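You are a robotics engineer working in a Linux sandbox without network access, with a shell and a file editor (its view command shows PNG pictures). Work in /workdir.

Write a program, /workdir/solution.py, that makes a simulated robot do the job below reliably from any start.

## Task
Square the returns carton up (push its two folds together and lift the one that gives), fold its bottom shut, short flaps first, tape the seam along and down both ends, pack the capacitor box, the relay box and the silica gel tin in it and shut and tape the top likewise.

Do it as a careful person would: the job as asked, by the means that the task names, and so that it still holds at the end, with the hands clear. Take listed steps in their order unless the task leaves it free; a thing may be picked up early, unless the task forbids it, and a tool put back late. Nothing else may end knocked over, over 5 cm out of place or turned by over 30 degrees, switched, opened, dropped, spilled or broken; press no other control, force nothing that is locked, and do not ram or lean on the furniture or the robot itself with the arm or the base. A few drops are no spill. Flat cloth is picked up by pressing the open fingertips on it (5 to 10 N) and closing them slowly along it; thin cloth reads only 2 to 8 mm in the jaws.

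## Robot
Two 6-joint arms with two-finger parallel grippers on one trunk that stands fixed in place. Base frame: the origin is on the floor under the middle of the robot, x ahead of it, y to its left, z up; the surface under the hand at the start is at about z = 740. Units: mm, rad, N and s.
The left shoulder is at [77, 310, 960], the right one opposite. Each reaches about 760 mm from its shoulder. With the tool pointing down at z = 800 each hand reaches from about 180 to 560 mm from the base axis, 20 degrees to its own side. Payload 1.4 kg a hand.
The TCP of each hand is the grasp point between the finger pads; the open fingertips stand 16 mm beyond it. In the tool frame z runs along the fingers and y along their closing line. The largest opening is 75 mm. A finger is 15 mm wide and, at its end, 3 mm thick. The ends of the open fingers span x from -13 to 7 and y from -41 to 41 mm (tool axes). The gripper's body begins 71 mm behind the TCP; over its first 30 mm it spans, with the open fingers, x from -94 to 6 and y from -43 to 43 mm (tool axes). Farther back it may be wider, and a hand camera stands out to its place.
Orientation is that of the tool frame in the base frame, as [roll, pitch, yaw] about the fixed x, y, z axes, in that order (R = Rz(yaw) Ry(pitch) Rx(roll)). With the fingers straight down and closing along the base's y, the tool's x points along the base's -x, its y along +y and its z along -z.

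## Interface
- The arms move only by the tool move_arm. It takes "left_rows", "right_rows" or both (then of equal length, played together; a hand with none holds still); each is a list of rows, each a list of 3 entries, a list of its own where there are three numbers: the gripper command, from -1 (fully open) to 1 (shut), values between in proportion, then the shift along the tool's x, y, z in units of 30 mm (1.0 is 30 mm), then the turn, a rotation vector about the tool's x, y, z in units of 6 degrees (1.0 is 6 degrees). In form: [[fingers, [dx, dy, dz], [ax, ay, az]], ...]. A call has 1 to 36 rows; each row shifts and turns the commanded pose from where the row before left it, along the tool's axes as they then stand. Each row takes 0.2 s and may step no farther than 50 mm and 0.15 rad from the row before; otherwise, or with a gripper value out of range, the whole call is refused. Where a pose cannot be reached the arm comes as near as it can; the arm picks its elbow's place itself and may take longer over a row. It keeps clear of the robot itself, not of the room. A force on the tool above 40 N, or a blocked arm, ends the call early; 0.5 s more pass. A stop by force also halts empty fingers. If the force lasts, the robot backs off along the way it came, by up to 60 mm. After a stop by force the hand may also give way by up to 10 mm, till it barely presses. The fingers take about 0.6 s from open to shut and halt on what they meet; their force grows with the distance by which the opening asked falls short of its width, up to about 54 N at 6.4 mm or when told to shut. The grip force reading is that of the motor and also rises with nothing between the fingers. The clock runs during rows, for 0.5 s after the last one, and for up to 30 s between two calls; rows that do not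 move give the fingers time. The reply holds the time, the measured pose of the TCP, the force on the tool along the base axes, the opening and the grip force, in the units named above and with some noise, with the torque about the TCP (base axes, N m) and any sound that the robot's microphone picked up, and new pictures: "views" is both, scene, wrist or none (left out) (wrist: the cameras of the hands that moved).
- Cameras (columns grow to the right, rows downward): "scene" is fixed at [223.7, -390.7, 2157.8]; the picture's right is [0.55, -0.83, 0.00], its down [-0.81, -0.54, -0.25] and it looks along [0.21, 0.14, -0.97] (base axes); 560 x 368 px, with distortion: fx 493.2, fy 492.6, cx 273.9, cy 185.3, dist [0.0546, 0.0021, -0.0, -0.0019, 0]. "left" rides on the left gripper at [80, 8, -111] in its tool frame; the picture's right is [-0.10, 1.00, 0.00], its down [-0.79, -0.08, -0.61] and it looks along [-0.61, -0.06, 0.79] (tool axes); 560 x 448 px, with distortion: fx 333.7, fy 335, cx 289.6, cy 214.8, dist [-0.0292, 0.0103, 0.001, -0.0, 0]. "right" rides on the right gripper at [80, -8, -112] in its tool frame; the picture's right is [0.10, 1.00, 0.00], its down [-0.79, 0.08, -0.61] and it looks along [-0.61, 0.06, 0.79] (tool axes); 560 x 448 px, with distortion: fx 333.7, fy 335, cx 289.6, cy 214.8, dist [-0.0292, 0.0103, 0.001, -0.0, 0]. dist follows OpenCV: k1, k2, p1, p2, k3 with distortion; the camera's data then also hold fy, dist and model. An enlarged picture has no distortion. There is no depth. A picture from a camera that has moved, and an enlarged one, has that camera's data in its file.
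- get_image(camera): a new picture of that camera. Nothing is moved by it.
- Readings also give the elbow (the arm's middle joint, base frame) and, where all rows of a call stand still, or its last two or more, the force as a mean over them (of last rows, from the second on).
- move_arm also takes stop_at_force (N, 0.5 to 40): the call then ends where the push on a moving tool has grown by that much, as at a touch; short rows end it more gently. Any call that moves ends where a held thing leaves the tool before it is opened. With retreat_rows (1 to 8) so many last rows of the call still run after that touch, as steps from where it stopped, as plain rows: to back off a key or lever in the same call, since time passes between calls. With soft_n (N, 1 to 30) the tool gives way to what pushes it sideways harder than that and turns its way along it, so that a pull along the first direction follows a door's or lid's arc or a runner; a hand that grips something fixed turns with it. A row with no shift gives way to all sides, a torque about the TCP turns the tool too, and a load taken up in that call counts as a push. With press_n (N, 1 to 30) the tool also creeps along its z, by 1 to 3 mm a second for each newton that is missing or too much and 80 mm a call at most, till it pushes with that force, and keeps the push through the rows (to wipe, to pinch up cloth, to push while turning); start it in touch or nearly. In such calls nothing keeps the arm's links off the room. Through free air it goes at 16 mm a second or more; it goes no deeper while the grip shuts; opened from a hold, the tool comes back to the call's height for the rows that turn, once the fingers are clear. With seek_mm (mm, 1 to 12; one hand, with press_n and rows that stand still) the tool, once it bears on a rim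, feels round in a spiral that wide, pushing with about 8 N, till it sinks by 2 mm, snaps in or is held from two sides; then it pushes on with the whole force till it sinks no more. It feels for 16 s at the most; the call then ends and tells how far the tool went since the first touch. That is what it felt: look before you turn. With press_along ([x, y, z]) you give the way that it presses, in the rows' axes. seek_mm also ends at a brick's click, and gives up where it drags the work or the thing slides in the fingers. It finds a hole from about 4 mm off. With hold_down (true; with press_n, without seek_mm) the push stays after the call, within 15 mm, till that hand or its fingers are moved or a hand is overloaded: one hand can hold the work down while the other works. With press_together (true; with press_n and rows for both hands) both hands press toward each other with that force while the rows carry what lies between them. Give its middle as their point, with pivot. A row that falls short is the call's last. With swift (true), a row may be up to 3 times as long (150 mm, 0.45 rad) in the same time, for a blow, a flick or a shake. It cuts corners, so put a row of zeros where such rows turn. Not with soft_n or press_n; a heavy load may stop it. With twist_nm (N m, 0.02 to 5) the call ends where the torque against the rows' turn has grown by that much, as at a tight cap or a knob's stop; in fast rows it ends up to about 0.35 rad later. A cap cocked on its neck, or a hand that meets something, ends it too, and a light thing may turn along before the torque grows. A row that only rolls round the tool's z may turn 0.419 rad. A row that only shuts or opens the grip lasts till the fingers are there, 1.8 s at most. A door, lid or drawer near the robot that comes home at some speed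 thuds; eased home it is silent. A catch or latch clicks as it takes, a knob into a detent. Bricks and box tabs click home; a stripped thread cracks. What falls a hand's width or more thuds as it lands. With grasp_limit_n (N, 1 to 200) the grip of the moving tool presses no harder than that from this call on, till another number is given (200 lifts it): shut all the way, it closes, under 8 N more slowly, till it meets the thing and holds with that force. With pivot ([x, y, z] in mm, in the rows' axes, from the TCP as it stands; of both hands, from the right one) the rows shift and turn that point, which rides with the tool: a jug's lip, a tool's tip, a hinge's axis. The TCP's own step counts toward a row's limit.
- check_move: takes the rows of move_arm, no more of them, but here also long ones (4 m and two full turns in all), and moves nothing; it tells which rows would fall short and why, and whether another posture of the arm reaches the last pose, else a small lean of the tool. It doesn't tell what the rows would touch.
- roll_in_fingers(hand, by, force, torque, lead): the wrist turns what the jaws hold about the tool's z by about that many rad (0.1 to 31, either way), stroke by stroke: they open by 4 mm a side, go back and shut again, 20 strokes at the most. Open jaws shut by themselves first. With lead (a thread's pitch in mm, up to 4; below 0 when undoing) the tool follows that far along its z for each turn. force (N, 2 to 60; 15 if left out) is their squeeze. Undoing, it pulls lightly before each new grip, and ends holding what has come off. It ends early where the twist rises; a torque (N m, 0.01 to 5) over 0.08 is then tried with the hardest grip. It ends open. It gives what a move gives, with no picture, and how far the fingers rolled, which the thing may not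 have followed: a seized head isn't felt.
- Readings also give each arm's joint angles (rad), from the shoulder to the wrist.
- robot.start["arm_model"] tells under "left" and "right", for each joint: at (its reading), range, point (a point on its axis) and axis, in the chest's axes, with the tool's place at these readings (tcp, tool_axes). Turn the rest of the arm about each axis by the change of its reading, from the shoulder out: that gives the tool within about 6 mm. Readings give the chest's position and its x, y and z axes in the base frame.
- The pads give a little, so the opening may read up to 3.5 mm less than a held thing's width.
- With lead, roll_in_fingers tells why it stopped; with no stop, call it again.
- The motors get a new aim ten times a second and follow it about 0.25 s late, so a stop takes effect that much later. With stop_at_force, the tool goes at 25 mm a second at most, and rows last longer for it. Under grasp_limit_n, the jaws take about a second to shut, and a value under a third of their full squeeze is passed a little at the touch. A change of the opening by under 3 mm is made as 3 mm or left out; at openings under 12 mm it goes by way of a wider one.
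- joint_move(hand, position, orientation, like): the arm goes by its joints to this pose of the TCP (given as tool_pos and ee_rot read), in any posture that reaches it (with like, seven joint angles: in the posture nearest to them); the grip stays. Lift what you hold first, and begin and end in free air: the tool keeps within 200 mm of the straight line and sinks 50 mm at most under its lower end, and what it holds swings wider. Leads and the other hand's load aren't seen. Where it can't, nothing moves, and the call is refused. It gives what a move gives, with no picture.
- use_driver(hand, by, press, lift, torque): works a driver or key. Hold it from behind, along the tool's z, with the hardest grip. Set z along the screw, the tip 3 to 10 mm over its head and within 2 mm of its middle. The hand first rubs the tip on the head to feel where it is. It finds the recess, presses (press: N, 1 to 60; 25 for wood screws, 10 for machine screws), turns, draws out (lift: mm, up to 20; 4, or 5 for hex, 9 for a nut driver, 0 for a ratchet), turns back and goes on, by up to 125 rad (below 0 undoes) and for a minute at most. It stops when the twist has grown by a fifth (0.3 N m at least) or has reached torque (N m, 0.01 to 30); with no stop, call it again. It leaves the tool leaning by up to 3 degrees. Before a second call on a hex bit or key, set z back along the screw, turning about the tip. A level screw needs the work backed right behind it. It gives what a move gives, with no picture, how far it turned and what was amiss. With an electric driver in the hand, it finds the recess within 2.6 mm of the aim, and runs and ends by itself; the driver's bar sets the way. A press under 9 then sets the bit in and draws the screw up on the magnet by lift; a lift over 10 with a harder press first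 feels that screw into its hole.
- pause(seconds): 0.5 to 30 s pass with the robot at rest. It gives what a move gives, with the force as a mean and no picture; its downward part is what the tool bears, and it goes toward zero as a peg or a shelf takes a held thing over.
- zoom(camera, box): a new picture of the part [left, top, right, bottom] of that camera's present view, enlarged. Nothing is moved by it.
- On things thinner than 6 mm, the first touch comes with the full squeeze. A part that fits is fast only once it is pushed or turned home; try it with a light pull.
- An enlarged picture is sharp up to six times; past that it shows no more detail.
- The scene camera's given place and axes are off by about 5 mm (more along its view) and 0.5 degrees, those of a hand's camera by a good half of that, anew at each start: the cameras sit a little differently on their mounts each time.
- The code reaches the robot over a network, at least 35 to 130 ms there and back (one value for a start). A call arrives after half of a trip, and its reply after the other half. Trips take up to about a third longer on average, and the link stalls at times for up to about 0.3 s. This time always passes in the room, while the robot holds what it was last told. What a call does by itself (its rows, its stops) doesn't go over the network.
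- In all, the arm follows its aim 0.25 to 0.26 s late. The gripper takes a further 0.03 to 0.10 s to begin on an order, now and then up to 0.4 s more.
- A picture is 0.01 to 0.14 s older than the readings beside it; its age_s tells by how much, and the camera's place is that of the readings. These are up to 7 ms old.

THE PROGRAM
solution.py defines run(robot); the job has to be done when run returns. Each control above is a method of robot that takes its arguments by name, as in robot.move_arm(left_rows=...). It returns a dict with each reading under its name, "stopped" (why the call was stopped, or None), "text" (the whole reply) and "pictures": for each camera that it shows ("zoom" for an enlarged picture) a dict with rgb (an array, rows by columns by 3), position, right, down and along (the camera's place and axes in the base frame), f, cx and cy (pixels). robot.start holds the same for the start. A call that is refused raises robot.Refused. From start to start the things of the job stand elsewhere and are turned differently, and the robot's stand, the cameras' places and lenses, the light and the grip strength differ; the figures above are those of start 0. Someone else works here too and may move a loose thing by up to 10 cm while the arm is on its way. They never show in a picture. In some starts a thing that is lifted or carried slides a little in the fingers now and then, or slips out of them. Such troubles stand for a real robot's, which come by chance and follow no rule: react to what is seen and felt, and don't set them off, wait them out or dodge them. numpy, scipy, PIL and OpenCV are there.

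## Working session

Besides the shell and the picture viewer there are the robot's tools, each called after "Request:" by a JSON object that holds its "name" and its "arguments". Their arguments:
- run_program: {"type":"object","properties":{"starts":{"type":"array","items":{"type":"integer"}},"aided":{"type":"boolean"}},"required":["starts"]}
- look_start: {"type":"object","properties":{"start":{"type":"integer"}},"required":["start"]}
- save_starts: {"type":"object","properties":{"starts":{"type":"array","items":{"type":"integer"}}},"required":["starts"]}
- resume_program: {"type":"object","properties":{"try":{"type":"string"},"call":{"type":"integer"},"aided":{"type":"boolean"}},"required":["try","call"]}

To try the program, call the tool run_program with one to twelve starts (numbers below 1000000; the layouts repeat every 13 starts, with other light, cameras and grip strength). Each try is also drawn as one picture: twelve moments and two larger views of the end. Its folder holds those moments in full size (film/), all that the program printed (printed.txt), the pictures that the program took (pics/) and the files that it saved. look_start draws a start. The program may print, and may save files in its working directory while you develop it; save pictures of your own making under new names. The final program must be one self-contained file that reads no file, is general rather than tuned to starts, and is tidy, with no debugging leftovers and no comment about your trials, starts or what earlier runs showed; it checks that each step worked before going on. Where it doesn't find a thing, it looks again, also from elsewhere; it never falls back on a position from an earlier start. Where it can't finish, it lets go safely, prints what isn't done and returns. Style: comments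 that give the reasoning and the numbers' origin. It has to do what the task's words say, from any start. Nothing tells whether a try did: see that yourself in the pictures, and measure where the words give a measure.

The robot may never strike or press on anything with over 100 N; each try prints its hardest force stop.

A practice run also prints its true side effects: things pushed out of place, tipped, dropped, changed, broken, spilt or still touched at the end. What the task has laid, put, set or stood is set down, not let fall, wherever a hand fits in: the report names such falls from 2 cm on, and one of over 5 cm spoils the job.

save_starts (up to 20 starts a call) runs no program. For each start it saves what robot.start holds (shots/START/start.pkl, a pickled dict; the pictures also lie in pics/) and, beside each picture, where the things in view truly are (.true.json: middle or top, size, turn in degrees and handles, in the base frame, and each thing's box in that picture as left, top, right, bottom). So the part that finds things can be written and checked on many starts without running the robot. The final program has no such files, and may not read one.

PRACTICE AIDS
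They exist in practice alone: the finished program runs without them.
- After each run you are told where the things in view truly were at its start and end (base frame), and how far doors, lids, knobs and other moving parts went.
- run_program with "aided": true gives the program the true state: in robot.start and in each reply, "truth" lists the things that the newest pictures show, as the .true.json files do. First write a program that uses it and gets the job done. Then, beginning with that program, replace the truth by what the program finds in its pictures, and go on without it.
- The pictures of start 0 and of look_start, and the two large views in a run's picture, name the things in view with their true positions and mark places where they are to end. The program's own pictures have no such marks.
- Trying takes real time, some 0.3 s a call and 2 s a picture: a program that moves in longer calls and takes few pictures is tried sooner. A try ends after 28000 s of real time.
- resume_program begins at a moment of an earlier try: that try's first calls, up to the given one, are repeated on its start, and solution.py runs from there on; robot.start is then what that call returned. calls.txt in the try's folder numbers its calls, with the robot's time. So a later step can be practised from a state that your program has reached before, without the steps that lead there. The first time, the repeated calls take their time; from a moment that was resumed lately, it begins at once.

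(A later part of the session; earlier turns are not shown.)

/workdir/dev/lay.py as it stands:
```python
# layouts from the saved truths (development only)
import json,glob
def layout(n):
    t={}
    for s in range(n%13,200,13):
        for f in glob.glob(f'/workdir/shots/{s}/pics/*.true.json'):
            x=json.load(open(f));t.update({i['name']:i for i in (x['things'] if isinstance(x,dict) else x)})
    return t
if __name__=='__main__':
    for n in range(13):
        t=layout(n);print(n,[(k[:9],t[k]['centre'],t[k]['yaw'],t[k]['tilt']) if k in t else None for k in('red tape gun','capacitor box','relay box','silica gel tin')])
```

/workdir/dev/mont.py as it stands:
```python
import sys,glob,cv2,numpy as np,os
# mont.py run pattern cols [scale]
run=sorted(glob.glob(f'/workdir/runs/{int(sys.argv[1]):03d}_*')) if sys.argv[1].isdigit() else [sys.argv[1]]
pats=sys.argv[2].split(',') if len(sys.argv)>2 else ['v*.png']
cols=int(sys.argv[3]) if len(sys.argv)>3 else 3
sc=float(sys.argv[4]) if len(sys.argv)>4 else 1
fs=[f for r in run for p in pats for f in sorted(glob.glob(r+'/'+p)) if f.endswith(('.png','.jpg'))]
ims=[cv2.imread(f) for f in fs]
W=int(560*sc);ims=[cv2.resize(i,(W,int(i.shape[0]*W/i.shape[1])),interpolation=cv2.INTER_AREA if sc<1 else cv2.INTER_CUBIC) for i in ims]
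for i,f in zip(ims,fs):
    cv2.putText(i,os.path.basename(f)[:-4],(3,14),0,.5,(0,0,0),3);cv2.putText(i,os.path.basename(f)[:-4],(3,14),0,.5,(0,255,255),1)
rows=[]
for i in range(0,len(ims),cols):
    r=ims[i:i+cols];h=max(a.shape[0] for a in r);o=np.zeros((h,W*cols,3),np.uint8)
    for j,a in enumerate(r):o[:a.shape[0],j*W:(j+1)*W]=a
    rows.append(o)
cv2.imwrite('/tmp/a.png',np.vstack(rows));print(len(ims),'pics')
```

```bash
cd /workdir; cat src/h_taping.py src/j_job.py
```

```text
class Taping(Bench):
    """Handles the tape gun."""

    def take_gun(self, grasp):
        arms = self.arms
        arms.travel({"right": self.gun.pose(grasp, 70)}, self.boxes(), {"right": -0.6})
        view = self.eyes.from_hand("right")
        # The camera looks along the gun at a slant, so that its height has to be fitted too.
        gun, misfit = fit_outline(view, red_mask(view), self.gun, dict(x=4, y=4, yaw=2, up=3))
        self.expect(misfit < 0.45 and np.linalg.norm(gun.centre - self.gun.centre) < 45, "the tape gun is not where it was")
        self.gun = gun = gun.moved(up=np.clip(gun.centre[2] - TABLE_Z - 31, -2, 8))
        self.gun_home = self.gun_home or gun
        arms.move({"right": gun.pose(grasp, 50)}, step=15)
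        self.expect(arms.move({"right": gun.pose(grasp, 10)}, step=5, stop_at_force=14) or MOCK, "a finger came down on the tape gun")
        arms.move({"right": gun.pose(grasp)}, step=5)
        arms.fingers({"right": 1}, 4, grasp_limit_n=200)
        self.held["right"], arms.load["right"] = (gun, grasp), grasp.balls()
        arms.move({"right": gun.pose(grasp, 28)}, step=8)
        self.mind_gun()

    def mind_gun(self):
        self.expect(17 < self.arms.width("right") < 27, "the tape gun is not in the hand")  # its handle is 21 mm thick

    def put_gun(self, gun, grasp):
        arms = self.arms
        arms.move({"right": gun.pose(grasp, -3)}, step=5)
        arms.fingers({"right": -0.6})
        del self.held["right"]
        arms.load["right"], self.gun = NOTHING, gun
        arms.move({"right": gun.pose(grasp, 70)})

    def carry_gun(self, goal):
        """Moves the gun to a goal unless it is there, lying on its side and just clear of the table."""
        arms = self.arms
        if np.linalg.norm(goal.centre - self.gun.centre) < 25 and abs(wrap(goal.yaw - self.gun.yaw)) < 10:
            return
        grasps = [Grasp(tilt, -1, side) for side in (0, 10, 20) for tilt in (20, 32, 45)]
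        grasp = arms.easiest("right", grasps, lambda grasp: [gun.pose(grasp, up) for gun in (self.gun, goal) for up in (0, 70)],
                             self.table.tall + self.carton.boxes(), -0.6, 15)
        self.take_gun(grasp)
        gun = self.gun
        way = [gun.moved(t * (goal.x - gun.x), t * (goal.y - gun.y), t * wrap(goal.yaw - gun.yaw)) for t in np.linspace(0, 1, 6)]
        arms.move(*[{"right": gun.pose(grasp, 28)} for gun in way], step=15)
        self.mind_gun()
        self.put_gun(goal, grasp)

    def return_gun(self):
        home = self.gun_home
        self.carry_gun(home)
        self.find_gun()
        print("      home", home.centre, home.yaw, self.gun.centre, self.gun.yaw)
        self.expect(np.linalg.norm(home.centre - self.gun.centre) < 32 and abs(wrap(home.yaw - self.gun.yaw)) < 15,
                    "the tape gun is not back in its place")

    def tape(self):
        """The left hand presses the long flaps shut, astride the seam, while the right one tapes."""
        arms = self.arms
        self.bring(TAPE_SPOTS)
        self.carry_gun(GUN_READY)
        carton = self.carton

        def astride(lean):
            return [tip("left", down(carton.yaw - 90, lean), carton.at(-35, 0, carton.top() + height), -force * Z)
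                    for height, force in ((85, 0), (45, 0), (20, 6), (2, 25))]

        above, *pressing = astride(arms.easiest("left", (44, 50, 56, 62), astride, [], -1, 5))
        arms.travel({"left": above}, self.boxes(), {"left": -1})
        self.expect(self.still_there(), "the carton has been moved")
        arms.move(*[{"left": pose} for pose in pressing], step=6, settle=2)
        self.expect(MOCK or abs(arms.point("left")[2] - TABLE_Z - carton.top()) < 20, "the flaps do not go flat")
        self.take_gun(TAPING)
        # A strip that has gone astray is covered by the next, laid a little to one side.
        self.roll_tape(carton.but(flaps=SHUT), (0, 6, -6)[self.trial % 3], 0.5 * self.trial)
        self.carton = carton.but(flaps=SHUT)
        seam = seam_taped(self.look(), self.carton).mean()
        tails = [self.eyes.tail(hand, self.carton, self.boxes()) for hand in HANDS]
        print("      taped", seam, tails)
        # A full tail is 60 mm long. Those of the top run into those of the bottom.
        if not MOCK and (seam < 0.95 or min(tails) < (90 if carton.under == SHUT else 50)):
            self.carton = self.carton.but(flaps=carton.flaps)
            raise Trouble("the tape does not cover the seam and both ends")

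    def roll_tape(self, carton, aside, harder):
        """Draws the roller up the right end, along the seam and down the left end. Places are those
        of the roller's axis, from the middle of the carton's top: it has a radius of 12 mm."""
        arms = self.arms
        roller, top = TAPING.in_tool(Gun.ROLLER), carton.at(0, 0, carton.top())
        weights = (TAPING.in_tool(vec(15, -8, 0)), 4), (vec(-44, 0, -70), 4)  # the gun and the hand
        error = vec(0, 0, 0)  # where the roller is read to be, less where it is on the carton
        trim = vec(0, 0, 0)  # what the command needs beyond that

        def pose(u, height, swing, force=0 * X):
            R = carton.frame @ turn(Y, -swing * DEG) @ np.c_[-Z, X, -Y] @ TAPING.axes
            return place("right", R, roller, top + carton.frame @ (vec(u, 0, height) + error + trim), carton.frame @ force, weights)

        def read():
            return (arms.point("right", roller) - top) @ carton.frame

        def go(*stations, step=8):
            """Gives by how much the roller falls short of the last station."""
            arms.move(*[{"right": pose(*station)} for station in stations], step=step, settle=2)
            self.mind_gun()
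            u, height = stations[-1][:2]
            short = vec(u, 0, height) + error - read()
            print("      ", np.round(stations[-1][:3]), "short", short.round(), "F", (arms.force("right") @ carton.frame + 4.5 * Z).round(), "trim", trim.round(), "err", error.round(), arms.sounds.count("rip"))
            return short

        def roll(normal, newtons, *stations, pull=1.2):
            """Along one face. The soft wrist trails and strays, which is made up for as it goes."""
            for station in stations:
                short = go((*station, -newtons * normal + pull * np.cross(normal, Y)))
                self.expect(MOCK or abs(short @ normal) < 28 and np.abs(short).max() < 40, "the roller has lost its way on the carton")
                trim[:] = np.clip(trim + vec(0.5, 0.8, 0.5) * (short - normal * (normal @ short)), -25, 25)
                error[:] -= 0.7 * normal * (normal @ short) * (not MOCK)

        def beside(lean):
            return [tip("left", down(carton.yaw - 90, lean, -30), carton.at(-75, 66, carton.top() + height), -force * Z)
                    for height, force in ((55, 0), (10, 5), (0, 17))]

        pressing = beside(arms.easiest("left", (38, 45, 52, 59), beside, [], 1, 5))
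        arms.travel({"right": pose(172, -62, -8)}, self.others() + carton.boxes())
        short = go((172, -64, -8))
        error[1] = aside - short[1] - self.eyes.off_seam(carton, arms.point("right", roller))
        self.expect(abs(error[1]) < 30, "the tape gun has turned in the fingers")
        trim += short
        free = trim.copy()
        go((146, -64, -8))
        # The tape sticks from some 4 N on, and is then heard to rip off the roll.
        # Much more than that would push the carton from under the left hand.
        for newtons in vec(4.7, 5.7, 6.7) + harder:
            roll(X, newtons, (136, -64, -8), (136, -62, -8), pull=0)
            arms.sounds = []
            roll(X, newtons, (136, -50, -8), (136, -38, -8), (136, -26, -8))
            if "rip" in arms.sounds or MOCK:
                break
        roll(X, newtons, (136, -14, -8), (136, -3, -8))
        trim[::2] = free[::2]
        go((134, 8, -6, -3 * X), (126, 20, -3, -1.5 * X), (110, 22, 0, -1.2 * X))
        roll(Z, 3, (110, 12, 2))
        roll(Z, 5, (110, 12, 2), *[(u, 12, 8) for u in (90, 68, 46, 25)])
        roll(Z, 5, (25, 12, 8), pull=-0.5)
        # The tape now holds the flaps, and the left hand can leave the seam. Should the carton
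        # shift meanwhile, the roller goes with it.
        before = read()
        arms.move({"left": arms.shifted("left", 70 * Z)}, step=10)
        arms.fingers({"left": 1})
        arms.move(*[{"left": pose} for pose in pressing], step=10, settle=2)
        error[:2] += (read() - before)[:2]
        roll(Z, 5, *[(u, 12, np.interp(u, (-112, 0), (52, 12))) for u in (0, -25, -50, -72, -94, -112)])
        # The roller drops off the far edge when its axis is 4 to 14 mm beyond, which tells where that edge is.
        for u in range(-126, -190, -9):
            edge = read()[0]
            if go((u, 12, 52, -5 * Z - 1.2 * X))[2] > 9:
                break
        error[0], trim[::2] = edge + 129, free[::2]
        go((-150, -6, 52, -1.2 * Z), (-142, -8, 52, -1.2 * Z))
        roll(-X, 4.4 + harder, *[(-136, height, 52) for height in (-8, -10, -22, -34)])
        roll(-X, 5.2 + harder, *[(-136, height, 52) for height in (-46, -58, -66)])
        # Drawn away by some 10 cm, the tape snaps.
        trim[:] = free
        go((-170, -58, 45), (-215, -25, 32), (-205, 50, 22), step=12)
        arms.move({"left": pressing[0]}, step=10)
        self.eyes.make_way(carton.outline(), self.others() + carton.boxes(), ["left"])
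        go((-120, 75, 22), (40, 70, 12), (190, 45, 12), step=25)
        arms.travel({"right": self.gun.pose(TAPING, 28)}, self.others() + carton.boxes())
        self.mind_gun()
        self.put_gun(self.gun, TAPING)


class Job(Folding, Taping, Packing):
    """The steps of the job, and what is done when one of them fails."""

    def steps(self):
        def shut(end):
            return [("fold the %s's short flaps" % end, self.fold_short_flaps),
                    ("fold the %s's long flaps" % end, self.fold_long_flaps),
                    ("tape the %s" % end, self.tape)]

        return [("find the things", self.survey), ("open the carton", self.square_up), ("stand it up", self.stand_up),
                ("square it up", self.true_up), *shut("bottom"), ("turn it over", self.turn_over),
                *[("pack the " + name, lambda name=name: self.pack(name)) for name in Good.SIZES],
                *shut("top"), ("put the tape gun back", self.return_gun)]

    def back_off(self, hand):
        """Takes a hand straight away from whatever it is near, by the way that frees it best."""
        arms = self.arms
        p, R = arms.pose(hand)
        ways = [length * way for length in (0, 60, 120, 200) for way in (Z, -R[:, 2], unit(Z - R[:, 2]))]

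        def worth(by):
            q, spare = inverse(hand, *stack((p + t * by, R) for t in (0.25, 0.5, 0.75, 1)))
            gaps = box_gaps(arms.balls(hand, q), self.boxes() + FIXED).min(-1)
            return min(gaps[-1], 25) + min(gaps.min(), 0) + 1000 * min(spare.min() - 0.02, 0) - 0.02 * np.linalg.norm(by)

        arms.move({hand: (p, R)}, step=10)
        arms.move({hand: (p + max(ways, key=worth), R)}, step=10, stop_at_force=15)

    def let_go(self):
        """Frees both hands. What they carry is set down where it was picked up."""
        arms = self.arms
        for hand in HANDS:
            if hand in self.held and arms.width(hand) < 10:
                del self.held[hand]
                arms.load[hand] = NOTHING
        for hand in sorted(HANDS, key=lambda hand: hand not in self.held):
            if hand not in self.held and arms.grip[hand] > 0 and arms.width(hand) > 1:
                arms.fingers({hand: max(0.6 - arms.width(hand) / 37.5, -1)})
            self.back_off(hand)
        for hand, (thing, hold) in list(self.held.items()):
            arms.travel({hand: thing.pose(hold, 40)}, self.boxes(), step=25)
            if isinstance(thing, Gun):
                self.put_gun(thing, hold)
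            else:
                self.put_good(hand, thing, hold, [thing.pose(hold, 70)])

    def recover(self):
        """Finds out anew where the carton and the gun are."""
        carton = self.carton
        if carton.flaps == carton.under == OPEN and carton.skew > 35:
            self.look(carton.but(pitch=0), carton.but(pitch=90), carton.but(pitch=0, skew=2), skew=8)
        elif carton.skew > 35 and SHUT not in (carton.flaps, carton.under):
            self.look(skew=5)
        else:
            self.look()
        self.find_gun()

    def attempt(self, name, step):
        for self.trial in range(5):
            try:
                if self.trial and self.gun:
                    self.let_go()
                    self.recover()
                step()
                return True
            except (Trouble, self.arms.robot.Refused) as trouble:
                print("Trying to %s: %s." % (name, trouble))
        return False

    def stand_back(self):
        if self.gun:
            self.let_go()
            self.eyes.make_way(self.carton.outline(), self.boxes())


def run(robot):
    job = Job(robot)
    steps = job.steps()
    undone = [name for name, _ in itertools.dropwhile(lambda step: job.attempt(*step), steps)]
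    job.attempt("stand back", job.stand_back)
    print("Not done: %s." % ", ".join(undone) if undone else "The carton is packed and taped.")
```

```bash
cd /workdir; cat src/i_packing.py src/e_eyes.py
```

```text
class Packing(Bench):
    """Packs the goods. The right hand reaches into the carton; the left one passes it what lies too far."""
    # Places (u, v) on the carton's floor that the hand can reach between the upright flaps.
    SLOTS = {"capacitor box": (-42, -29), "relay box": (-42, 40), "silica gel tin": (58, -12)}
    LEANS = (0, 10, 20, 30, 40)

    def hold_rooms(self, hand, goods, holds, boxes):
        """The room for each hold (columns) on each of some goods (rows), on it and above it."""
        p, R = stack(good.pose(hold) for good in goods for hold in holds)
        rooms = [self.arms.room(hand, p + by, R, boxes, -1) for by in (0 * Z, 50 * Z, R @ vec(20, 0, -75))]
        return np.min(rooms, 0).reshape(len(goods), len(holds))

    def best_hold(self, hand, good, lean, boxes):
        """The best hold with this lean, and its worth: the room, less a share for being askew.
        Jaws that are up to 24 degrees off a box's sides still pull it straight as they shut."""
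        headings = range(0, 360, 15) if good.round else [way + off for way in (0, 180) for off in (0, -12, 12, -24, 24)]
        holds = list(itertools.product(headings, [lean], (0, -10, 10, -20, 20)))
        askew = [0.35 * abs(side) + 0.3 * abs(wrap(heading, 180)) * (not good.round) for heading, _, side in holds]
        worth = np.minimum(self.hold_rooms(hand, [good], holds, boxes)[0], 15) - askew
        return worth.max(), holds[worth.argmax()]

    def slot(self, name):
        """The places that a good passes on its way down into the carton, where it ends in its slot."""
        carton, (u, v), height = self.carton, self.SLOTS[name], Good.SIZES[name][2]
        return [Good(name, carton.at(u, share * v, 8 + height + up), carton.yaw + 90)
                for up, share in ((215, 0), (170, 0), (125, 0), (80, 0), (60, 1), (0, 1))]

    def find_good(self, name):
        """Looks for a good with the scene camera, and where that fails, with the left hand's."""
        self.goods[name] = None
        self.eyes.make_way(grid(np.arange(260, 740, 40), np.arange(-80, 400, 40)), self.boxes())
        self.goods[name] = self.spot_good(self.eyes.view(), name)
        for x, y in ((480, 120), (630, 120), (630, 280), (480, 280), (330, 200), (340, 40), (560, -10)):
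            if self.goods[name]:
                return
            spot = vec(x, y, TABLE_Z + 6 + Good.SIZES[name][2])
            good, score = match_rim(self.eyes.peer("left", spot, Z, self.boxes(), 210), Good(name, spot, 0), 110, 2.0, 88)
            self.goods[name] = good if score > 0.55 else None
        self.expect(self.goods[name], "the %s is not to be found" % name)

    def take_good(self, hand, name, hold):
        arms, guess = self.arms, self.goods[name]
        p, R = guess.pose(hold)
        arms.travel({hand: (p + R @ vec(20, 0, -75), R)}, self.boxes(), {hand: -1})
        seen, score = match_rim(self.eyes.from_hand(hand), guess, 45, 1.8, 12, True)
        x, y, _ = seen.top - guess.top
        good = self.goods[name] = guess.moved(x, y, 0 if guess.round else wrap(seen.yaw - guess.yaw, 180))
        self.expect(score > 0.22 and np.hypot(x, y) < 35 and abs(good.yaw - guess.yaw) < 15, "the %s is not where it was" % name)
        arms.move({hand: good.pose(hold, 38)}, step=12)
        # The lower fingertip feels for what the good stands on; both then shut some 12 mm above that.
        tilt = 41 * abs(np.sin(hold[2] * DEG))
        height = arms.land(hand, 75) - tilt - (good.top[2] - good.size[2])
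        self.expect(MOCK or height < 24, "a finger came down on the %s" % name)
        arms.move({hand: arms.shifted(hand, (5 + max(12 - tilt, 0)) * Z)}, step=5)
        arms.fingers({hand: 1}, 7, grasp_limit_n=12)  # no harder than is good for a light box
        self.held[hand], arms.load[hand] = (good, hold), good.balls(hold)
        arms.move({hand: arms.shifted(hand, 55 * Z)}, step=8)
        self.mind_good(hand)

    def mind_good(self, hand):
        good = self.held[hand][0]
        self.expect(MOCK or abs(self.arms.width(hand) + 1 - good.size[1]) < 5, "the %s is not in the hand" % good.name)

    def put_good(self, hand, good, hold, away):
        """Lowers a good until it stands, and lets go. `away` is where the hand goes from there."""
        arms = self.arms
        self.mind_good(hand)
        arms.move({hand: good.pose(hold, 25)}, step=10)
        arms.land(hand, 55)
        self.expect(MOCK or arms.pose(hand)[0][2] - good.pose(hold)[0][2] < 22, "the %s came down on something" % good.name)
        self.mind_good(hand)
        arms.fingers({hand: 1 - (good.size[1] + 10) / 37.5})
        del self.held[hand]
        arms.load[hand] = NOTHING
        arms.move({hand: arms.shifted(hand, 30 * Z)}, *[{hand: pose} for pose in away], step=15)

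    def pass_on(self, name, lean, boxes):
        """The left hand sets a good where the right one can take it with this lean."""
        good = self.goods[name]
        places = [Good(name, vec(x, y, TABLE_Z + 4 + good.size[2]), yaw) for x in range(300, 481, 30) for y in range(-40, 141, 30)
                  for yaw in ([0] if good.round else range(0, 180, 30)) if x > self.table.near + 35]
        gaps = np.array([box_gaps((place.top + place.rim()[0] - 20 * Z, 0), boxes).min() for place in places])
        places = [place for place, gap in zip(places, gaps) if gap > 30]
        self.expect(places, "there is no place to pass the %s on" % name)
        headings = range(0, 360, 45 if good.round else 180)
        taking = self.hold_rooms("right", places, [(heading, lean, 0) for heading in headings], boxes).max(1)
        # On the bare mat a good stands straighter than on the edge of the board.
        bare = np.array([self.table.gap(place.top + place.rim()[0]).min() > 0 for place in places])
        plans = []
        for own in (*self.LEANS, -15):
            worth, hold = self.best_hold("left", good, own, boxes)
            # A good that comes down tilted by 12 degrees turns flat in the jaws.
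            holds = [(heading, own - tilt, 0) for tilt in (0, 12) for heading in headings]
            putting = self.hold_rooms("left", places, holds, boxes).clip(max=18) - [0.4 * (own - lean) for _, lean, _ in holds]
            scores = np.minimum(np.minimum(putting.max(1), taking), 18) + 4 * bare
            best = scores.argmax()
            plans.append((min(worth + 6, scores[best]) + 0.2 * worth - 0.03 * abs(own), hold, places[best], holds[putting[best].argmax()]))
        worth, hold, place, put = max(plans, key=lambda plan: plan[0])
        print("   grip", round(worth), hold, place.top, place.yaw, put)
        self.take_good("left", name, hold)
        self.arms.travel({"left": place.pose(put, 55)}, self.boxes(), step=25)
        self.put_good("left", place, put, [place.pose(put, 70)])
        self.goods[name] = place

    def pack(self, name):
        arms = self.arms
        self.look()
        self.bring(FOLD_SPOTS)
        if self.trial or not self.goods[name]:
            self.find_good(name)
        way = self.slot(name)
        holds = list(itertools.product((0, 180), range(10, 36, 5), (0, -6, 6, -12, 12)))
        rooms = arms.room("right", *stack(good.pose(hold) for good in way for hold in holds), self.carton.well(), -0.6).reshape(len(way), -1)
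        # Brushing a flap from the inside does no harm, but coming down on its edge does.
        worth = np.minimum(rooms[:4].min(0), 20) + np.minimum(rooms[4:].min(0), 6) - np.abs(holds) @ vec(0, 0.05, 0.3)
        hold = holds[worth.argmax()]
        print("   grip", hold, rooms[:, worth.argmax()])
        good, self.goods[name] = self.goods[name], None
        boxes, self.goods[name] = self.boxes(), good
        if self.best_hold("right", good, hold[1], boxes)[0] < 8:
            self.pass_on(name, hold[1], boxes)
        taking = self.best_hold("right", self.goods[name], hold[1], boxes)[1]
        self.eyes.make_way(np.vstack([self.goods[name].top + 120 * CIRCLE, self.carton.rim()]), self.boxes(), ["left"])
        self.take_good("right", name, taking)
        arms.travel({"right": way[0].pose(hold)}, self.boxes(), step=25)
        self.mind_good("right")
        self.expect(self.still_there(), "the carton has been moved")
        self.expect(arms.move(*[{"right": good.pose(hold)} for good in way[1:4]], step=10, stop_at_force=12) or MOCK, "the hand met a flap's edge")
        arms.move({"right": way[4].pose(hold)}, step=6)
        self.put_good("right", way[5], hold, [good.pose(hold) for good in way[4::-1]])
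        del self.goods[name]


class Eyes:
    """Takes pictures and finds the things in them."""

    def __init__(self, arms):
        self.arms = arms
        self.scene = View(arms.robot.start["pictures"]["scene"])
        self.cast = vec(0, 0, 0)
        self.shift = vec(0, 0, 0)  # from where the scene camera sees things to where the hands find them

    def view(self, points=None):
        """The scene camera's picture: all of it, or enlarged round some points."""
        robot = self.arms.robot
        if points is None:
            picture = robot.get_image(camera="scene")["pictures"]["scene"]
        else:
            p = self.scene.pixels(points.reshape(-1, 3) - self.shift)
            low = np.clip(p.min(0), 0, self.scene.size - 50)
            high = np.clip(p.max(0), low + 50, self.scene.size)
            picture = robot.zoom(camera="scene", box=[int(n) for n in (*low, *high)])["pictures"]["zoom"]
        view = View(picture, self.cast)
        view.position += self.shift
        return self.without_arms(view, 8)

    def without_arms(self, view, margin):
        for hand in HANDS:
            centres, radii = self.arms.balls(hand, inverse(hand, *self.arms.pose(hand))[0])
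            view.hidden |= view.drawn([], (centres, radii + margin)) > 0
        return view

    def around(self, centre, radius):
        return self.view(corners(centre, vec(radius, radius, 10), np.eye(3)))

    def about(self, carton, margin, others=()):
        """The carton with a margin round it. Left out are its contents, other things such as
        the gun's roll, and what is too dark to show a colour."""
        view = self.view(carton.outline() + corners(0, vec(margin, margin, 0), np.eye(3))[:, None, None])
        view.hidden |= view.drawn([corners(*b) for b in others]) > view.drawn(carton.outline())
        view.hidden |= (view.tones()[..., 2] < -1.6) & ~board_mask(view)
        if carton.under == SHUT:
            view.hidden |= view.drawn([corners(carton.middle - 15 * Z, vec(105, 70, 18), carton.frame)]) > 0
        return view

    def from_hand(self, hand):
        view = View(self.arms.robot.get_image(camera=hand)["pictures"][hand])
        view.hidden[320:] = True  # the gripper's rail
        return self.without_arms(view, 3)

    def peer(self, hand, target, normal, boxes, distance=150):
        """A hand's picture of a place on a surface, taken as squarely as the arm allows.
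        The place comes to lie in the clear part of the picture, just beyond the fingertips."""
        arms, aim = self.arms, vec(-0.3 * distance, 0, distance)
        R = np.array([down(heading, lean, side) for heading in range(-120, 121, 15)
                      for lean in (-15, 0, 15, 30, 45) for side in (0, -20, 20)])
        p = target - R @ aim
        facing = -(R @ unit(aim - vec(80, 0, -111))) @ normal
        room = arms.room(hand, p, R, boxes, -1, arms.balls(OTHER[hand]))
        effort = np.abs(inverse(hand, p, R)[0] - arms.joints(hand)).max(-1)
        best = np.argmax(np.minimum(3 * room, 60) + 40 * facing - 3 * effort)
        arms.travel({hand: (p[best], R[best])}, boxes, {hand: -1})
        return self.from_hand(hand)

    def sight(self, balls, points):
        """For each point, by how much the scene camera's line of sight to it clears the balls."""
        rays = points - self.scene.position
        rays /= np.linalg.norm(rays, axis=-1, keepdims=True)
        centres = balls[0] - self.scene.position
        aside = np.sqrt(np.maximum((centres ** 2).sum(-1)[..., None] - (centres @ rays.T) ** 2, 0))
        return (aside - balls[1][:, None]).min(-2)

    def make_way(self, points, boxes, hands=HANDS):
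        """Parks those hands that hide any of the points, as near by as will do."""
        arms, goals, points = self.arms, {}, points.reshape(-1, 3)
        for hand in hands:
            if (self.sight(arms.balls(hand), points) < 25).any():
                parks = [(shoulder(hand) + turn(Z, bearing * DEG) @ vec(out, 0, up), down(bearing, lean))
                         for bearing in SIDE[hand] * vec(-15, 0, 20, 40, 60, 75)
                         for out, up, lean in ((260, 40, 0), (330, 90, 25))]
                p, R = stack(parks)
                q = inverse(hand, p, R)[0]
                hides = (self.sight(arms.balls(hand, q), points) < 25).mean(-1)
                cramped = arms.room(hand, p, R, boxes) < 10
                goal = parks[np.argmin(1000 * cramped + 30 * hides + np.abs(q - arms.joints(hand)).max(-1))]
                if np.linalg.norm(goal[0] - arms.command[hand][0]) > 1:
                    goals[hand] = goal
        if goals:
            arms.travel(goals, boxes)

    def line_up(self, place, boxes):
        """The scene camera's given place is off, which shifts things on the table by up to 2 cm.
        Each hand shows it the fingertips over a clear place, and the difference is kept."""
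        arms, errors = self.arms, []
        for hand in HANDS:
            ray = place + 60 * SIDE[hand] * Y - self.scene.position
            spot = self.scene.position + ray * (1 + 45 / ray[2])
            R = np.array([down(heading, lean, side) for heading in range(-90, 91, 30)
                          for lean in (-20, 0, 25, 45) for side in (-52, -38, 38, 52)])
            p = spot - R @ FINGERTIP
            centres, radii = arms.balls(hand, inverse(hand, p, R)[0], 1)
            body = slice(2 * len(FINGER_BALLS), None)
            seen = self.sight((centres[:, body], radii[body]), spot[None])[:, 0]
            best = np.argmax(np.minimum(4 * arms.room(hand, p, R, boxes, 1), seen))
            self.make_way(place + grid(np.arange(-120, 121, 40), np.arange(-160, 161, 40), 0), boxes, [OTHER[hand]])
            arms.travel({hand: (p[best], R[best])}, boxes, {hand: 1})
            errors += fingertip_error(self.around(spot, 100), *arms.pose(hand))
        errors = [error for error in errors if np.linalg.norm(error) < 33]
        if errors:
            self.shift = self.shift + np.mean(errors, 0)
        return errors

    def carton(self, guesses, others, **steps):
        """The carton that fits best, from guesses at its state, with its misfit and the picture.
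        Where it is not near the first guess, it is looked for all over the table."""
        steps = dict(x=6, y=6, yaw=3, **steps)
        view = self.about(guesses[0], 70, others)
        best = *fit_outline(view, board_mask(view), guesses[0], steps), view
        if best[1] > 0.18:
            view = self.view()
            x, y, _ = card_patch(view, guesses[0].middle[2] - TABLE_Z).mean(0)
            fits = [fit_outline(view, board_mask(view), guess.but(x=x, y=y).moved(yaw=yaw), steps)
                    for guess in guesses for yaw in (0, -40, 40)]
            guess = min(fits, key=lambda fit: fit[1])[0]
            view = self.about(guess, 50, others)
            best = min(best, (*fit_outline(view, board_mask(view), guess, steps), view), key=lambda fit: fit[1])
        return best

    def flat(self):
        guess = guess_flat(self.view())
        view = self.about(guess, 30)
        flat, misfit = fit_outline(view, board_mask(view), guess, dict(x=5, y=5, yaw=2))
        return slot_side(view, flat), misfit

    def off_seam(self, carton, roller):
        """How far to the side of the seam the gun's roller is, by the band of tape that runs
        round it. The carton is found in the same picture, so the camera's own error drops out."""
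        view = self.view(np.vstack([*carton.outline(), corners(roller, vec(60, 60, 0), np.eye(3))]))
        carton = fit_outline(view, board_mask(view), carton, dict(x=4, y=4, yaw=2))[0]
        middle = roller - carton.v * ((roller - carton.middle) @ carton.v)
        places = middle + grid(np.arange(-9.0, 4), np.arange(-65.0, 66), 0) @ carton.frame.T
        band = np.convolve(view.sample(colours(view)[1], places).mean(0) - 0.3, np.ones(48), "same")
        DEBUG(view, roller, middle + (band.argmax() - 65.5) * carton.v)
        return band.argmax() - 65.5 if band.max() > 15 else (roller - middle) @ carton.v

    def tail(self, hand, carton, boxes):
        """How long a stretch of tape there is on the end wall next to this hand."""
        end = -SIDE[hand] * carton.u
        middle = carton.at(0, 0, carton.top()) + 124 * end
        view = self.peer(hand, middle - 40 * Z, end, boxes)
        taped = tape_along(view, middle + grid(np.arange(-15.0, 120), np.arange(-60.0, 60), 0) @ [-Z, carton.v, end])
        DEBUG(view, middle)
        return max((len(list(rows)) for tape, rows in itertools.groupby(taped) if tape), default=0)

    def good(self, view, name, others):
        """A good on the table. The best match in the whole picture is checked in an enlarged one;
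        if it fails there, the next best is tried. None if none holds."""
        hidden, size = view.hidden.copy(), Good.SIZES[name]
        view.hidden |= view.drawn([corners(*b) for b in others]) > 0
        guess, found = Good(name, vec(490, 70, TABLE_Z + 6 + size[2]), 0), (None, 0.3)
        for _ in range(3):
            rough = match_rim(view, guess, 330, 2.5, 88)[0]
            found = max(found, match_rim(self.around(rough.top, 85), rough, 20, 1.2), key=lambda match: match[1])
            if found[1] > 0.6:
                break
            view.hidden |= view.drawn([corners(*rough.boxes()[0])]) > 0
        view.hidden = hidden
        return found[0]
```

```bash
cd /workdir; cat runs/082_start84/out.txt | cut -c1-220 | head -60; ls runs/082_start84; ls runs/082_start84/film | head -20; cat har.py | head -120
```

```text
== 0 find the things call=0 t=0 real=0 cpu=0
   fit v001_fit C(514,-100,y5,p0,s2) 0.021
   rim v002_rim rel([509 259 782],y-79) 0.96
   rim v003_rim cap([615 325 788],y-22) 0.90
   rim v004_rim sil([627 182 793],y0) 0.72
  lineup [array([-8.3,  2.9, -0. ]), array([-13.8,  12.1,   0. ])]
   fit v007_fit G(495,-487,y-13) 0.096
== 1 open the carton call=17 t=34 real=54 cpu=8
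   fit v008_fit C(501,-93,y5,p0,s2) 0.023
  land:94 STOP t=44 | l [483 132 744] e=[0 0 0] F=[-1  1  0]
   land left 744
  land:94 STOP t=47 | r [ 525 -324  743] e=[0 0 0] F=[1 0 2]
   land right 743
  lift_fold:92 t=52 | l [476 127 744] e=[ 5 16 -6] F=[1 8 2] | r [ 523 -278  744] e=[  4 -30   2] F=[  1 -10  -1]
   T  [489   8 742] y6 t0 mid=[498. -76.]
  swing:70 t=55 | l [474 125 744] e=[ 15  29 -10] F=[-2 16  8] | r [ 520 -273  763] e=[  5 -51   0] F=[  1 -16   0]
   T  [488   9 748] y5 t3 mid=[495. -76.]
  swing:70 t=58 | l [473 124 744] e=[ 23  40 -15] F=[-3 23  8] | r [ 521 -267  765] e=[ 11 -73  -2] F=[  5 -24   3]
   T  [488  10 742] y5 t0 mid=[495. -73.] LW=10
  swing:70 t=62 | l [476 127 743] e=[ 8 11 -2] F=[-2  7  4] | r [ 518 -243  845] e=[  2 -24   1] F=[ 2 -7  2]
   T  [488   8 742] y5 t0 mid=[494. -59.] LW=38
  swing:70 t=64 | l [476 128 743] e=[6 7 0] F=[0 5 4] | r [ 515 -205  883] e=[  2 -20   4] F=[ 2 -5  5]
   T  [489   7 743] y5 t0 mid=[493. -41.] LW=55
  swing:70 t=66 | l [476 129 743] e=[6 5 2] F=[0 4 4] | r [ 512 -170  904] e=[  1 -20   6] F=[-2 -4  6]
   T  [489   7 743] y5 t1 mid=[492. -23.] LW=69
  swing:70 t=68 | l [476 129 743] e=[6 4 2] F=[0 5 5] | r [ 508 -118  910] e=[  0 -11   5] F=[-3 -2  5]
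   T  [489   7 743] y5 t1 mid=[489.   5.] LW=89
  swing:70 t=70 | l [477 128 743] e=[6 3 2] F=[1 2 1] | r [506 -67 903] e=[ 3 -5  3] F=[-2 -2  0]
   T  [490   6 744] y5 t1 mid=[488.  30.] LW=107
  swing:70 t=72 | l [477 128 742] e=[5 3 2] F=[-1  4  4] | r [504 -31 889] e=[ 5 -9  4] F=[-1 -4  0]
   T  [492 -10 750] y6 t3 mid=[487.  41.] LW=127
  swing:70 t=83 | l [474 124 743] e=[3 0 3] F=[ 0 -1 -1] | r [506 -81 903] e=[ 1 -2 -1] F=[2 1 1]
   T  [492  -7 742] y6 t0 mid=[489.  17.] LW=107
  swing:70 t=86 | l [474 121 743] e=[ 3 -3  3] F=[ 0  1 -1] | r [ 511 -139  901] e=[ 1 -2  0] F=[2 1 1]
   T  [492  -7 742] y6 t0 mid=[492.  -9.] LW=89
  lift_fold:104 t=88 | l [468 142 763] e=[-1 -1 -2] F=[ 1  0 -2] | r [ 515 -208  909] e=[-1 -1 -2] F=[2 1 0]
   T  [492  -7 742] y6 t0 mid=[494. -27.] LW=76
   fit v009_fit C(500,-27,y6,p0,s77) 0.017
  look t=93 C(500,-27,y6,p0,s77)
   T  [492  -7 742] y6 t0 mid=[494. -27.] LW=76
== 2 stand it up call=50 t=93 real=156 cpu=11
   grip right (2, 0, 0, 1) 25.152610050817287 [ 450. -190.  876.]
   fit v010_fit C(499,-27,y6,p0,s77) 0.016
  take_flaps:117 t=105 | r [403 -56 908] e=[ 0 -1  0] F=[-1  0  1] w=56.6
  take_flaps:118 t=108 | r [405 -58 922] e=[ 2 -3 13] F=[-1 -2  5] w=2.7
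  stand_up:203 t=115 | r [ 513 -201  984] e=[5 0 3] F=[1 1 4] w=2.7
  leave_flaps:126 t=117 | r [ 515 -201  985] e=[7 0 5] F=[0 0 1] w=29.6
  leave_flaps:127 t=119 | r [ 486 -201 1041] e=[2 2 0] F=[0 0 0] w=29.6
   fit v011_fit C(503,-185,y6,p90,s70) 0.053
  look t=124 C(503,-185,y6,p90,s70)
   T  [ 414 -163  876] y6 t90 mid=[ 499. -181.] LW=72
== 3 square it up call=61 t=124 real=206 cpu=14
   grip (3, 0, -45, -1, -24) 16.392701280950632
   grip (1, 0, 30, 1, 0) 27.628275137126877
   fit v012_fit C(503,-184,y6,p90,s70) 0.042
  take_flaps:117 t=132 | l [502 -70 979] e=[-1  0  0] F=[-1  0  2] w=56.2 | r [ 524 -308  975] e=[-1  0  0] F=[-1  0 -1] w=56.6
  take_flaps:118 t=136 | l [503 -62 974] e=[-1  8 -5] F=[0 1 0] w=2.7 | r [ 526 -315  975] e=[ 0 -6  0] F=[-4 -3 -1] w=2.7
  twist:158 t=140 | l [469 -54 975] e=[-8 11 -8] F=[ 2 -2  0] w=2.7 | r [ 452 -313  981] e=[ 7 -8  2] F=[ 2 -2  0] w=2.7
   T  [ 383 -246  880] y-6 t87 mid=[ 456. -200.] LBF=-16 LW=129
  twist:160 t=158 | l [452 -62 973] e=[-1  9 -5] F=[ 2 -1  4] w=2.7 | r [ 473 -319  978] e=[ 2 -8  3] F=[ 0 -3  2] w=2.7
calls.txt
ck_1.idx
ck_1.pkl
ck_2.idx
ck_2.pkl
ck_3.idx
ck_3.pkl
ck_4.idx
ck_4.pkl
film
film.png
log.pkl
out.txt
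pics
printed.txt
solution.py
v001_fit.jpg
v001_fit.pkl
v002_rim.jpg
v002_rim.pkl
v003_rim.jpg
v003_rim.pkl
v004_rim.jpg
v004_rim.pkl
v005_tip.jpg
v005_tip.pkl
v006_tip.jpg
v006_tip.pkl
v007_fit.jpg
v007_fit.pkl
v008_fit.jpg
v008_fit.pkl
v009_fit.jpg
v009_fit.pkl
v010_fit.jpg
v010_fit.pkl
v011_fit.jpg
v011_fit.pkl
v012_fit.jpg
v012_fit.pkl
v013_fit.jpg
v013_fit.pkl
v014_fit.jpg
v014_fit.pkl
v015_fit.jpg
v015_fit.pkl
v016_fit.jpg
v016_fit.pkl
v017_fit.jpg
v017_fit.pkl
v018_fit.jpg
v018_fit.pkl
v019_fit.jpg
v019_fit.pkl
v020_fit.jpg
v020_fit.pkl
v021_fit.jpg
v021_fit.pkl
v022_fit.jpg
v022_fit.pkl
v023_fit.jpg
v023_fit.pkl
v024_fit.jpg
v024_fit.pkl
v025_fit.jpg
v025_fit.pkl
v026_fit.jpg
v026_fit.pkl
v027_fit.jpg
v027_fit.pkl
v028_fit.jpg
v028_fit.pkl
v029_fit.jpg
v029_fit.pkl
v030_fit.jpg
v030_fit.pkl
v031_fit.jpg
v031_fit.pkl
v032_fit.jpg
v032_fit.pkl
v033_fit.jpg
v033_fit.pkl
v034_fit.jpg
v034_fit.pkl
00_0s.png
01_4s.png
02_41s.png
03_58s.png
04_86s.png
05_115s.png
06_155s.png
07_186s.png
08_238s.png
09_285s.png
10_359s.png
11_409s.pngcat: har.py: No such file or directory
```

```bash
cd /workdir; sed -n 60,110p runs/082_start84/out.txt | cut -c1-220; cat solution.py; ls dev; cat dev/har.py
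```

```text
  twist:160 t=158 | l [452 -62 973] e=[-1  9 -5] F=[ 2 -1  4] w=2.7 | r [ 473 -319  978] e=[ 2 -8  3] F=[ 0 -3  2] w=2.7
   T  [ 363 -213  879] y6 t90 mid=[ 449. -203.] LBF=-20 LW=91
  leave_flaps:126 t=160 | l [453 -69 977] e=[ 0  2 -2] F=[ 0 -1  0] w=29.6 | r [ 472 -311  976] e=[1 0 1] F=[1 0 0] w=29.6
  leave_flaps:127 t=161 | l [ 425  -74 1040] e=[-1  0 -3] F=[ 0 -1  0] w=29.6 | r [ 453 -312 1039] e=[ 1  0 -1] F=[ 0  0 -1] w=29.6
   fit v013_fit C(452,-197,y7,p90,s89) 0.056
  look t=165 C(452,-197,y7,p90,s89)
   T  [ 362 -204  876] y6 t90 mid=[ 449. -196.] LBF=-6 LW=90
== 4 fold the bottom's short flaps call=75 t=165 real=291 cpu=17
   fit v014_fit C(452,-197,y7,p90,s89) 0.059
  take_flaps:117 t=173 | l [ 353 -118  989] e=[-1  1  0] F=[-1  2  0] w=56.6
  take_flaps:118 t=176 | l [ 354 -119  989] e=[-1  0  0] F=[ 1  0 -1]
Trying to fold the bottom's short flaps: a flap is not in the jaws.
  back_off:28 t=177 | l [ 354 -119  989] e=[0 0 0] F=[0 1 0]
  back_off:29 t=182 | l [ 353 -119 1108] e=[-1  0 -1] F=[0 0 0]
  let_go:40 t=184 | r [ 452 -312 1039] e=[0 1 0] F=[ 1 -1  1] w=44.5
  back_off:28 t=184 | r [ 452 -311 1039] e=[0 0 0] F=[-1  0 -1] w=44.5
  back_off:29 t=186 | r [ 453 -311 1039] e=[0 0 0] F=[0 0 0] w=44.5
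   fit v015_fit C(461,-237,y12,p90,s89) 0.045
  look t=189 C(461,-237,y12,p90,s89)
   T  [ 371 -250  876] y11 t90 mid=[ 457. -235.] LBF=-5 LW=89
   fit v016_fit G(496,-488,y-13) 0.078
   grip (3, 0, -45, -1, -24) 17.850069478842244
   grip (1, 0, 30, 1, 0) 31.545218691139727
   fit v017_fit C(461,-237,y12,p90,s89) 0.030
  take_flaps:117 t=204 | l [ 450 -119  979] e=[0 0 1] F=[0 0 1] w=56.6 | r [ 495 -353  974] e=[-1  1  0] F=[0 0 0] w=56.6
  take_flaps:118 t=207 | l [ 447 -107  972] e=[-3 11 -7] F=[-1  1  2] w=2.7 | r [ 500 -362  974] e=[ 4 -7  0] F=[ 3 -1  1] w=2.7
  twist:158 t=209 | l [449 -58 973] e=[ -4  12 -10] F=[ 2 -3  0] w=2.7 | r [ 473 -316  978] e=[ 2 -5 -1] F=[ 3 -1  1] w=2.7
   T  [ 360 -207  881] y5 t91 mid=[ 447. -198.] LBF=-19 LW=91
  twist:160 t=213 | l [450 -59 972] e=[-3 12 -7] F=[0 0 1] w=2.7 | r [ 474 -316  975] e=[ 3 -5  0] F=[ 1 -2  0] w=2.7
   T  [ 361 -207  878] y5 t91 mid=[ 448. -198.] LBF=-20 LW=91
  leave_flaps:126 t=214 | l [453 -68 977] e=[ 0  3 -2] F=[ 0 -1  0] w=29.6 | r [ 473 -313  974] e=[ 2 -2 -1] F=[1 0 0] w=29.6
  leave_flaps:127 t=216 | l [ 426  -72 1043] e=[0 1 0] F=[ 1  0 -1] w=29.6 | r [ 454 -312 1038] e=[ 2  0 -1] F=[0 0 0] w=29.6
   fit v018_fit C(451,-196,y9,p90,s85) 0.056
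  look t=219 C(451,-196,y9,p90,s85)
   T  [ 361 -199  876] y8 t90 mid=[ 448. -194.] LBF=-6 LW=85
   fit v019_fit C(451,-196,y9,p90,s85) 0.060
  take_flaps:117 t=227 | l [ 349 -114  989] e=[-2  1  0] F=[-1  1  0] w=56.6
  take_flaps:118 t=230 | l [ 350 -114  989] e=[-1  1 -1] F=[0 0 0]
Trying to fold the bottom's short flaps: a flap is not in the jaws.
  back_off:28 t=232 | l [ 349 -113  988] e=[-1  1 -1] F=[ 1 -1  0]
  back_off:29 t=237 | l [ 350 -113 1109] e=[-1  1  1] F=[ 0  1 -3]
  let_go:40 t=238 | r [ 453 -312 1039] e=[1 1 0] F=[1 0 1] w=44.5
  back_off:28 t=239 | r [ 453 -311 1039] e=[0 0 0] F=[-1  0  0] w=44.5
  back_off:29 t=240 | r [ 453 -311 1039] e=[0 0 0] F=[-1 -1 -1] w=44.5
   fit v020_fit C(460,-234,y14,p90,s85) 0.047
  look t=244 C(460,-234,y14,p90,s85)
   T  [ 371 -244  876] y13 t90 mid=[ 457. -232.] LBF=-5 LW=85
   fit v021_fit G(496,-487,y-13) 0.122
   grip (3, 0, -60, -1, -12) 21.672997430625657
   grip (1, 0, 30, 1, 0) 32.38402551951947
   fit v022_fit C(461,-234,y14,p90,s85) 0.035
import sys; sys.path.insert(0,'/workdir/dev')
from har import *
def run(robot):
    WATCH.update(['lift_fold','swing','twist','flare','fold_short_flaps','bend','press_flap','fold_long_flaps','tape','tip_over','put_good','take_good']);go(robot)
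__pycache__
ck.py
dbg.py
feas.py
geo.py
gn.py
har.py
kin.py
lay.py
lib.py
log.sh
maps.py
mock.py
mocks.sh
mont.py
o.sh
resume.txt
show.sh
sq.py
st.py
steps.py
stiff.py
sub.py
sum.py
tp.py
trace.py
up.py
var
# development harness for the real program: logging, pictures, truth comparison, checkpoints
from dbg import *
import dbg,time,traceback
from lay import layout
class Counter:
    def __init__(s,robot,n=0):s.robot,s.n,s.start=robot,n,robot.start;s.Refused=getattr(robot,'Refused',RuntimeError)
    def __getattr__(s,k):
        f=getattr(s.robot,k)
        def g(**a):s.n+=1;return f(**a)
        return g
WATCH=set();J=[None];NP=[0];VERB=[1]
def pic(view,name,things=(),marks=()):
    im=view.rgb[:,:,::-1].copy()
    if view.hidden.any():
        m=view.hidden.astype(np.uint8);im[cv2.dilate(m,np.ones((3,3)))>m]=(255,255,0)
    for th in things:
        m=view.drawn(th.outline() if hasattr(th,'outline') else [th.top+th.rim()[0]]);im[cv2.dilate(m,np.ones((3,3)))>m]=(255,0,0)
    for p in marks:cv2.circle(im,np.int32(view.pixels(p)).tolist(),3,(0,0,255),-1)
    NP[0]+=1;f=f'v{NP[0]:03d}_{name}';cv2.imwrite(f+'.jpg',im);pickle.dump(view,open(f+'.pkl','wb'));return f
def desc(c):
    if isinstance(c,Carton):return f'C({c.x:.0f},{c.y:.0f},y{c.yaw:.0f},p{c.pitch:.0f},s{c.skew:.0f})'
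    if isinstance(c,Gun):return f'G({c.x:.0f},{c.y:.0f},y{c.yaw:.0f})'
    if isinstance(c,Good):return f'{c.name[:3]}({np.round(c.top).astype(int)},y{c.yaw:.0f})'
    return str(c)
def tstate(tag=''):
    a=J[0].arms
    if MOCK:return
    t=truth(a);o=[]
    for n,x in sorted(t.items()):
        if 'now' in x:
            if abs(x['now'])>=4 and n!='back wall' and not(n=='right wall' and 'left wall' in t):o.append(''.join(w[0] for w in n.replace('back','k').split()).upper()+f"={x['now']:.0f}")
        elif n=='carton':
            o.append(f"{np.array(x['centre']).astype(int)} y{x['yaw']+90:.0f} t{x['tilt']}")
            th=t['left wall']['now'] if 'left wall' in t else t['right wall']['now'] if 'right wall' in t else 180-t['back wall']['now'] if 'back wall' in t else 90
            u=turn(Z,x['yaw']*DEG)@X;v=np.cross(Z,u);c=vec(*x['centre'])
            if x['tilt']<20:o.append(f"mid={np.round(c+85*np.cos(th*DEG)*u)[:2]}")
            else:
                e=85*np.cos(th*DEG)*u+87*np.sin(th*DEG)*v;e2=85*np.cos(th*DEG)*u-87*np.sin(th*DEG)*v;m=J[0].carton.middle
                o.append(f"mid={np.round(min(c+e,c+e2,key=lambda p:np.linalg.norm((p-m)[:2])))[:2]}")
        elif n in Good.SIZES and (J[0].carton.under==SHUT or tag=='end'):o.append(f"{n[:3]}{np.array(x['centre']).astype(int)}y{x['yaw']:.0f}t{x['tilt']}")
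        elif 'tape' in n and 'gun' not in n:o.append(str(x))
        elif 'gun' in n and isinstance(J[0].held.get('right',[0])[0],Gun):o.append(f"gun{np.round((vec(*x['centre'])-J[0].carton.at(0,0,J[0].carton.top()))@J[0].carton.frame)} y{x['yaw']:.0f} t{x['tilt']}")
    if t:print('   T',tag,*o)
    return t
_fit=fit_outline;LAST=[None]
def fit2(view,mask,guess,steps):
    r=_fit(view,mask,guess,steps)
    if LAST[0] is not view:print('   fit',pic(view,'fit',[r[0]]),desc(r[0]),f'{r[1]:.3f}')
    LAST[0]=view;return r
dbg.fit_outline=fit2
_rim=match_rim
def rim2(view,guess,reach,*a,**k):
    r=_rim(view,guess,reach,*a,**k)
    if reach<200:print('   rim',pic(view,'rim',[r[0]]),desc(r[0]),f'{r[1]:.2f}')
    return r
dbg.match_rim=rim2
def traced(cls,name,after=None):
    f=getattr(cls,name)
    def g(s,*a,**k):
        r=f(s,*a,**k)
        if after:after(s,r,a)
        return r
    setattr(cls,name,g)
if MOCK:
    Eyes.carton=lambda s,g,o,**k:(g[0].but(skew=float(os.environ.get('SK',70))) if g[0].skew==75 else g[0],0.,None);dbg.is_folded=lambda *a:True;dbg.pitch_of=lambda v,c:c.pitch;dbg.seam_taped=lambda *a:np.ones(3);dbg.tape_along=lambda *a:[1];_r2=rim2;dbg.match_rim=lambda v,g,reach,*a:(g,1.) if reach==45 else _r2(v,g,reach,*a);traced(Bench,'survey',lambda s,r,a:setattr(Table,'update',lambda *a:None));Bench.still_there=lambda s:True;Eyes.off_seam=lambda *a:0;Job.mind_gun=lambda s:0;Job.mind_flaps=lambda *s:0;Bench.find_gun=lambda s:setattr(s,'gun',s.gun or Gun(496,-468,-12));_f2=fit2;dbg.fit_outline=lambda v,m,g,st:(g,0.) if isinstance(g,Gun) else _f2(v,m,g,st)
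traced(Bench,'look',lambda s,r,a:(print(f'  look t={s.arms.reading["clock"]:.0f}',desc(s.carton)),tstate()))
traced(Bench,'plan_shove',lambda s,r,a:print('  shove',desc(a[0]),'->',desc(r[1][-1]),[(g[0].round(),g[2][:,2].round(1)) for g in r[0].values()]))
traced(Eyes,'line_up',lambda s,r,a:print('  lineup',r))
dbg.DEBUG=lambda v,*m:pic(v,'tip',marks=m)
dbg.PINCH=PINCH=[30]
def SNAP(j,cam='scene',things=(),marks=(),r=260):
    if MOCK:return
    v=j.eyes.around(j.carton.at(0,0,180),r) if cam=='scene' else j.eyes.from_hand(cam)
    v.hidden[:]=False;print('   snap',pic(v,cam,things,marks));return v
dbg.SNAP=SNAP
def _mv(s,r,a):
    if sys._getframe(2).f_code.co_name=="go":return tstate() if "go" in WATCH else None
    if VERB[0]:one(s,f'  {sys._getframe(2).f_code.co_name}:{sys._getframe(2).f_lineno}'+('' if r in(True,None) else ' STOP'),list(a[0]) if isinstance(a[0],dict) else HANDS)
    if VERB[0]>1 or sys._getframe(2).f_code.co_name in WATCH:tstate()
traced(Arms,'land',lambda s,r,a:print('   land',a[0],round(r)))
for n in('move','fingers'):traced(Arms,n,_mv)
def find_ck(st):
    best=None
    for f in glob.glob('/workdir/runs/*/ck_*.idx'):
        v=np.loadtxt(f);d=abs(v[0]-st['clock'])*.3+np.abs(v[1:]-np.r_[st['left_tool_pos'],st['right_tool_pos']]).max()
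        if best is None or d<best[0]:best=d,f
    print('ck',best);return best[1][:-3]+'pkl'
def go(robot,verb=1,first=None,last=None,extra=()):
    """runs the job's steps with checkpoints; resumes at the checkpoint named in dev/resume.txt"""
    quiet();VERB[0]=verb;r=Counter(robot);k0=0
    if robot.start['clock']>1 or MOCK and os.environ.get('CK'):
        f=os.environ.get('CK') or find_ck(robot.start)
        job,r.n,k0,NP[0]=pickle.load(open(f,'rb'));job.arms.robot=r;print('resumed',f,robot.start['clock'],job.arms.reading['clock'])
        for k,v in dict(held={},trial=0,gun_home=None).items():job.__dict__.setdefault(k,v)
        job.arms.__dict__.setdefault('unsure',set());job.table.__dict__.setdefault('near',MAP[job.table.edge,0,0])
        if MOCK:robot.r=dict(job.arms.reading);Table.update=lambda *a:None
        if '/081_' in f and k0>5:k0-=1
    else:job=Job(r)
    J[0]=job;t0=time.time()
    for i,(name,f) in enumerate(job.steps()):
        if i<(k0 if first is None else first):continue
        if i:
            job.arms.robot=None;rd=job.arms.reading;job.arms.reading={k:v for k,v in rd.items() if k not in('pictures','truth')}
            pickle.dump((job,r.n,i,NP[0]),open(f'ck_{i}.pkl','wb'));job.arms.robot=r
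            np.savetxt(f'ck_{i}.idx',np.r_[rd['clock'],rd['left_tool_pos'],rd['right_tool_pos']])
        if last is not None and i>last:break
        print(f'== {i} {name} call={r.n} t={job.arms.reading["clock"]:.0f} real={time.time()-t0:.0f} cpu={time.process_time():.0f}')
        try:ok=job.attempt(name,f)
        except Exception as e:
            print('FAILED',name,repr(e));traceback.print_exc(file=sys.stdout,limit=-3);ok=False
        if not ok:print('GAVE UP',name);tstate();job.attempt('stand back',job.stand_back);break
    else:job.stand_back();print('DONE')
    print('END t=%.0f'%job.arms.reading['clock']);tstate('end')
```

```bash
cd /workdir; python3 dev/mont.py runs/082_start84 'film/07*,film/08*' 2; python3 -c "
from PIL import Image; print(Image.open('/tmp/a.png').size)"
```

```text
2 pics
(1120, 350)
```

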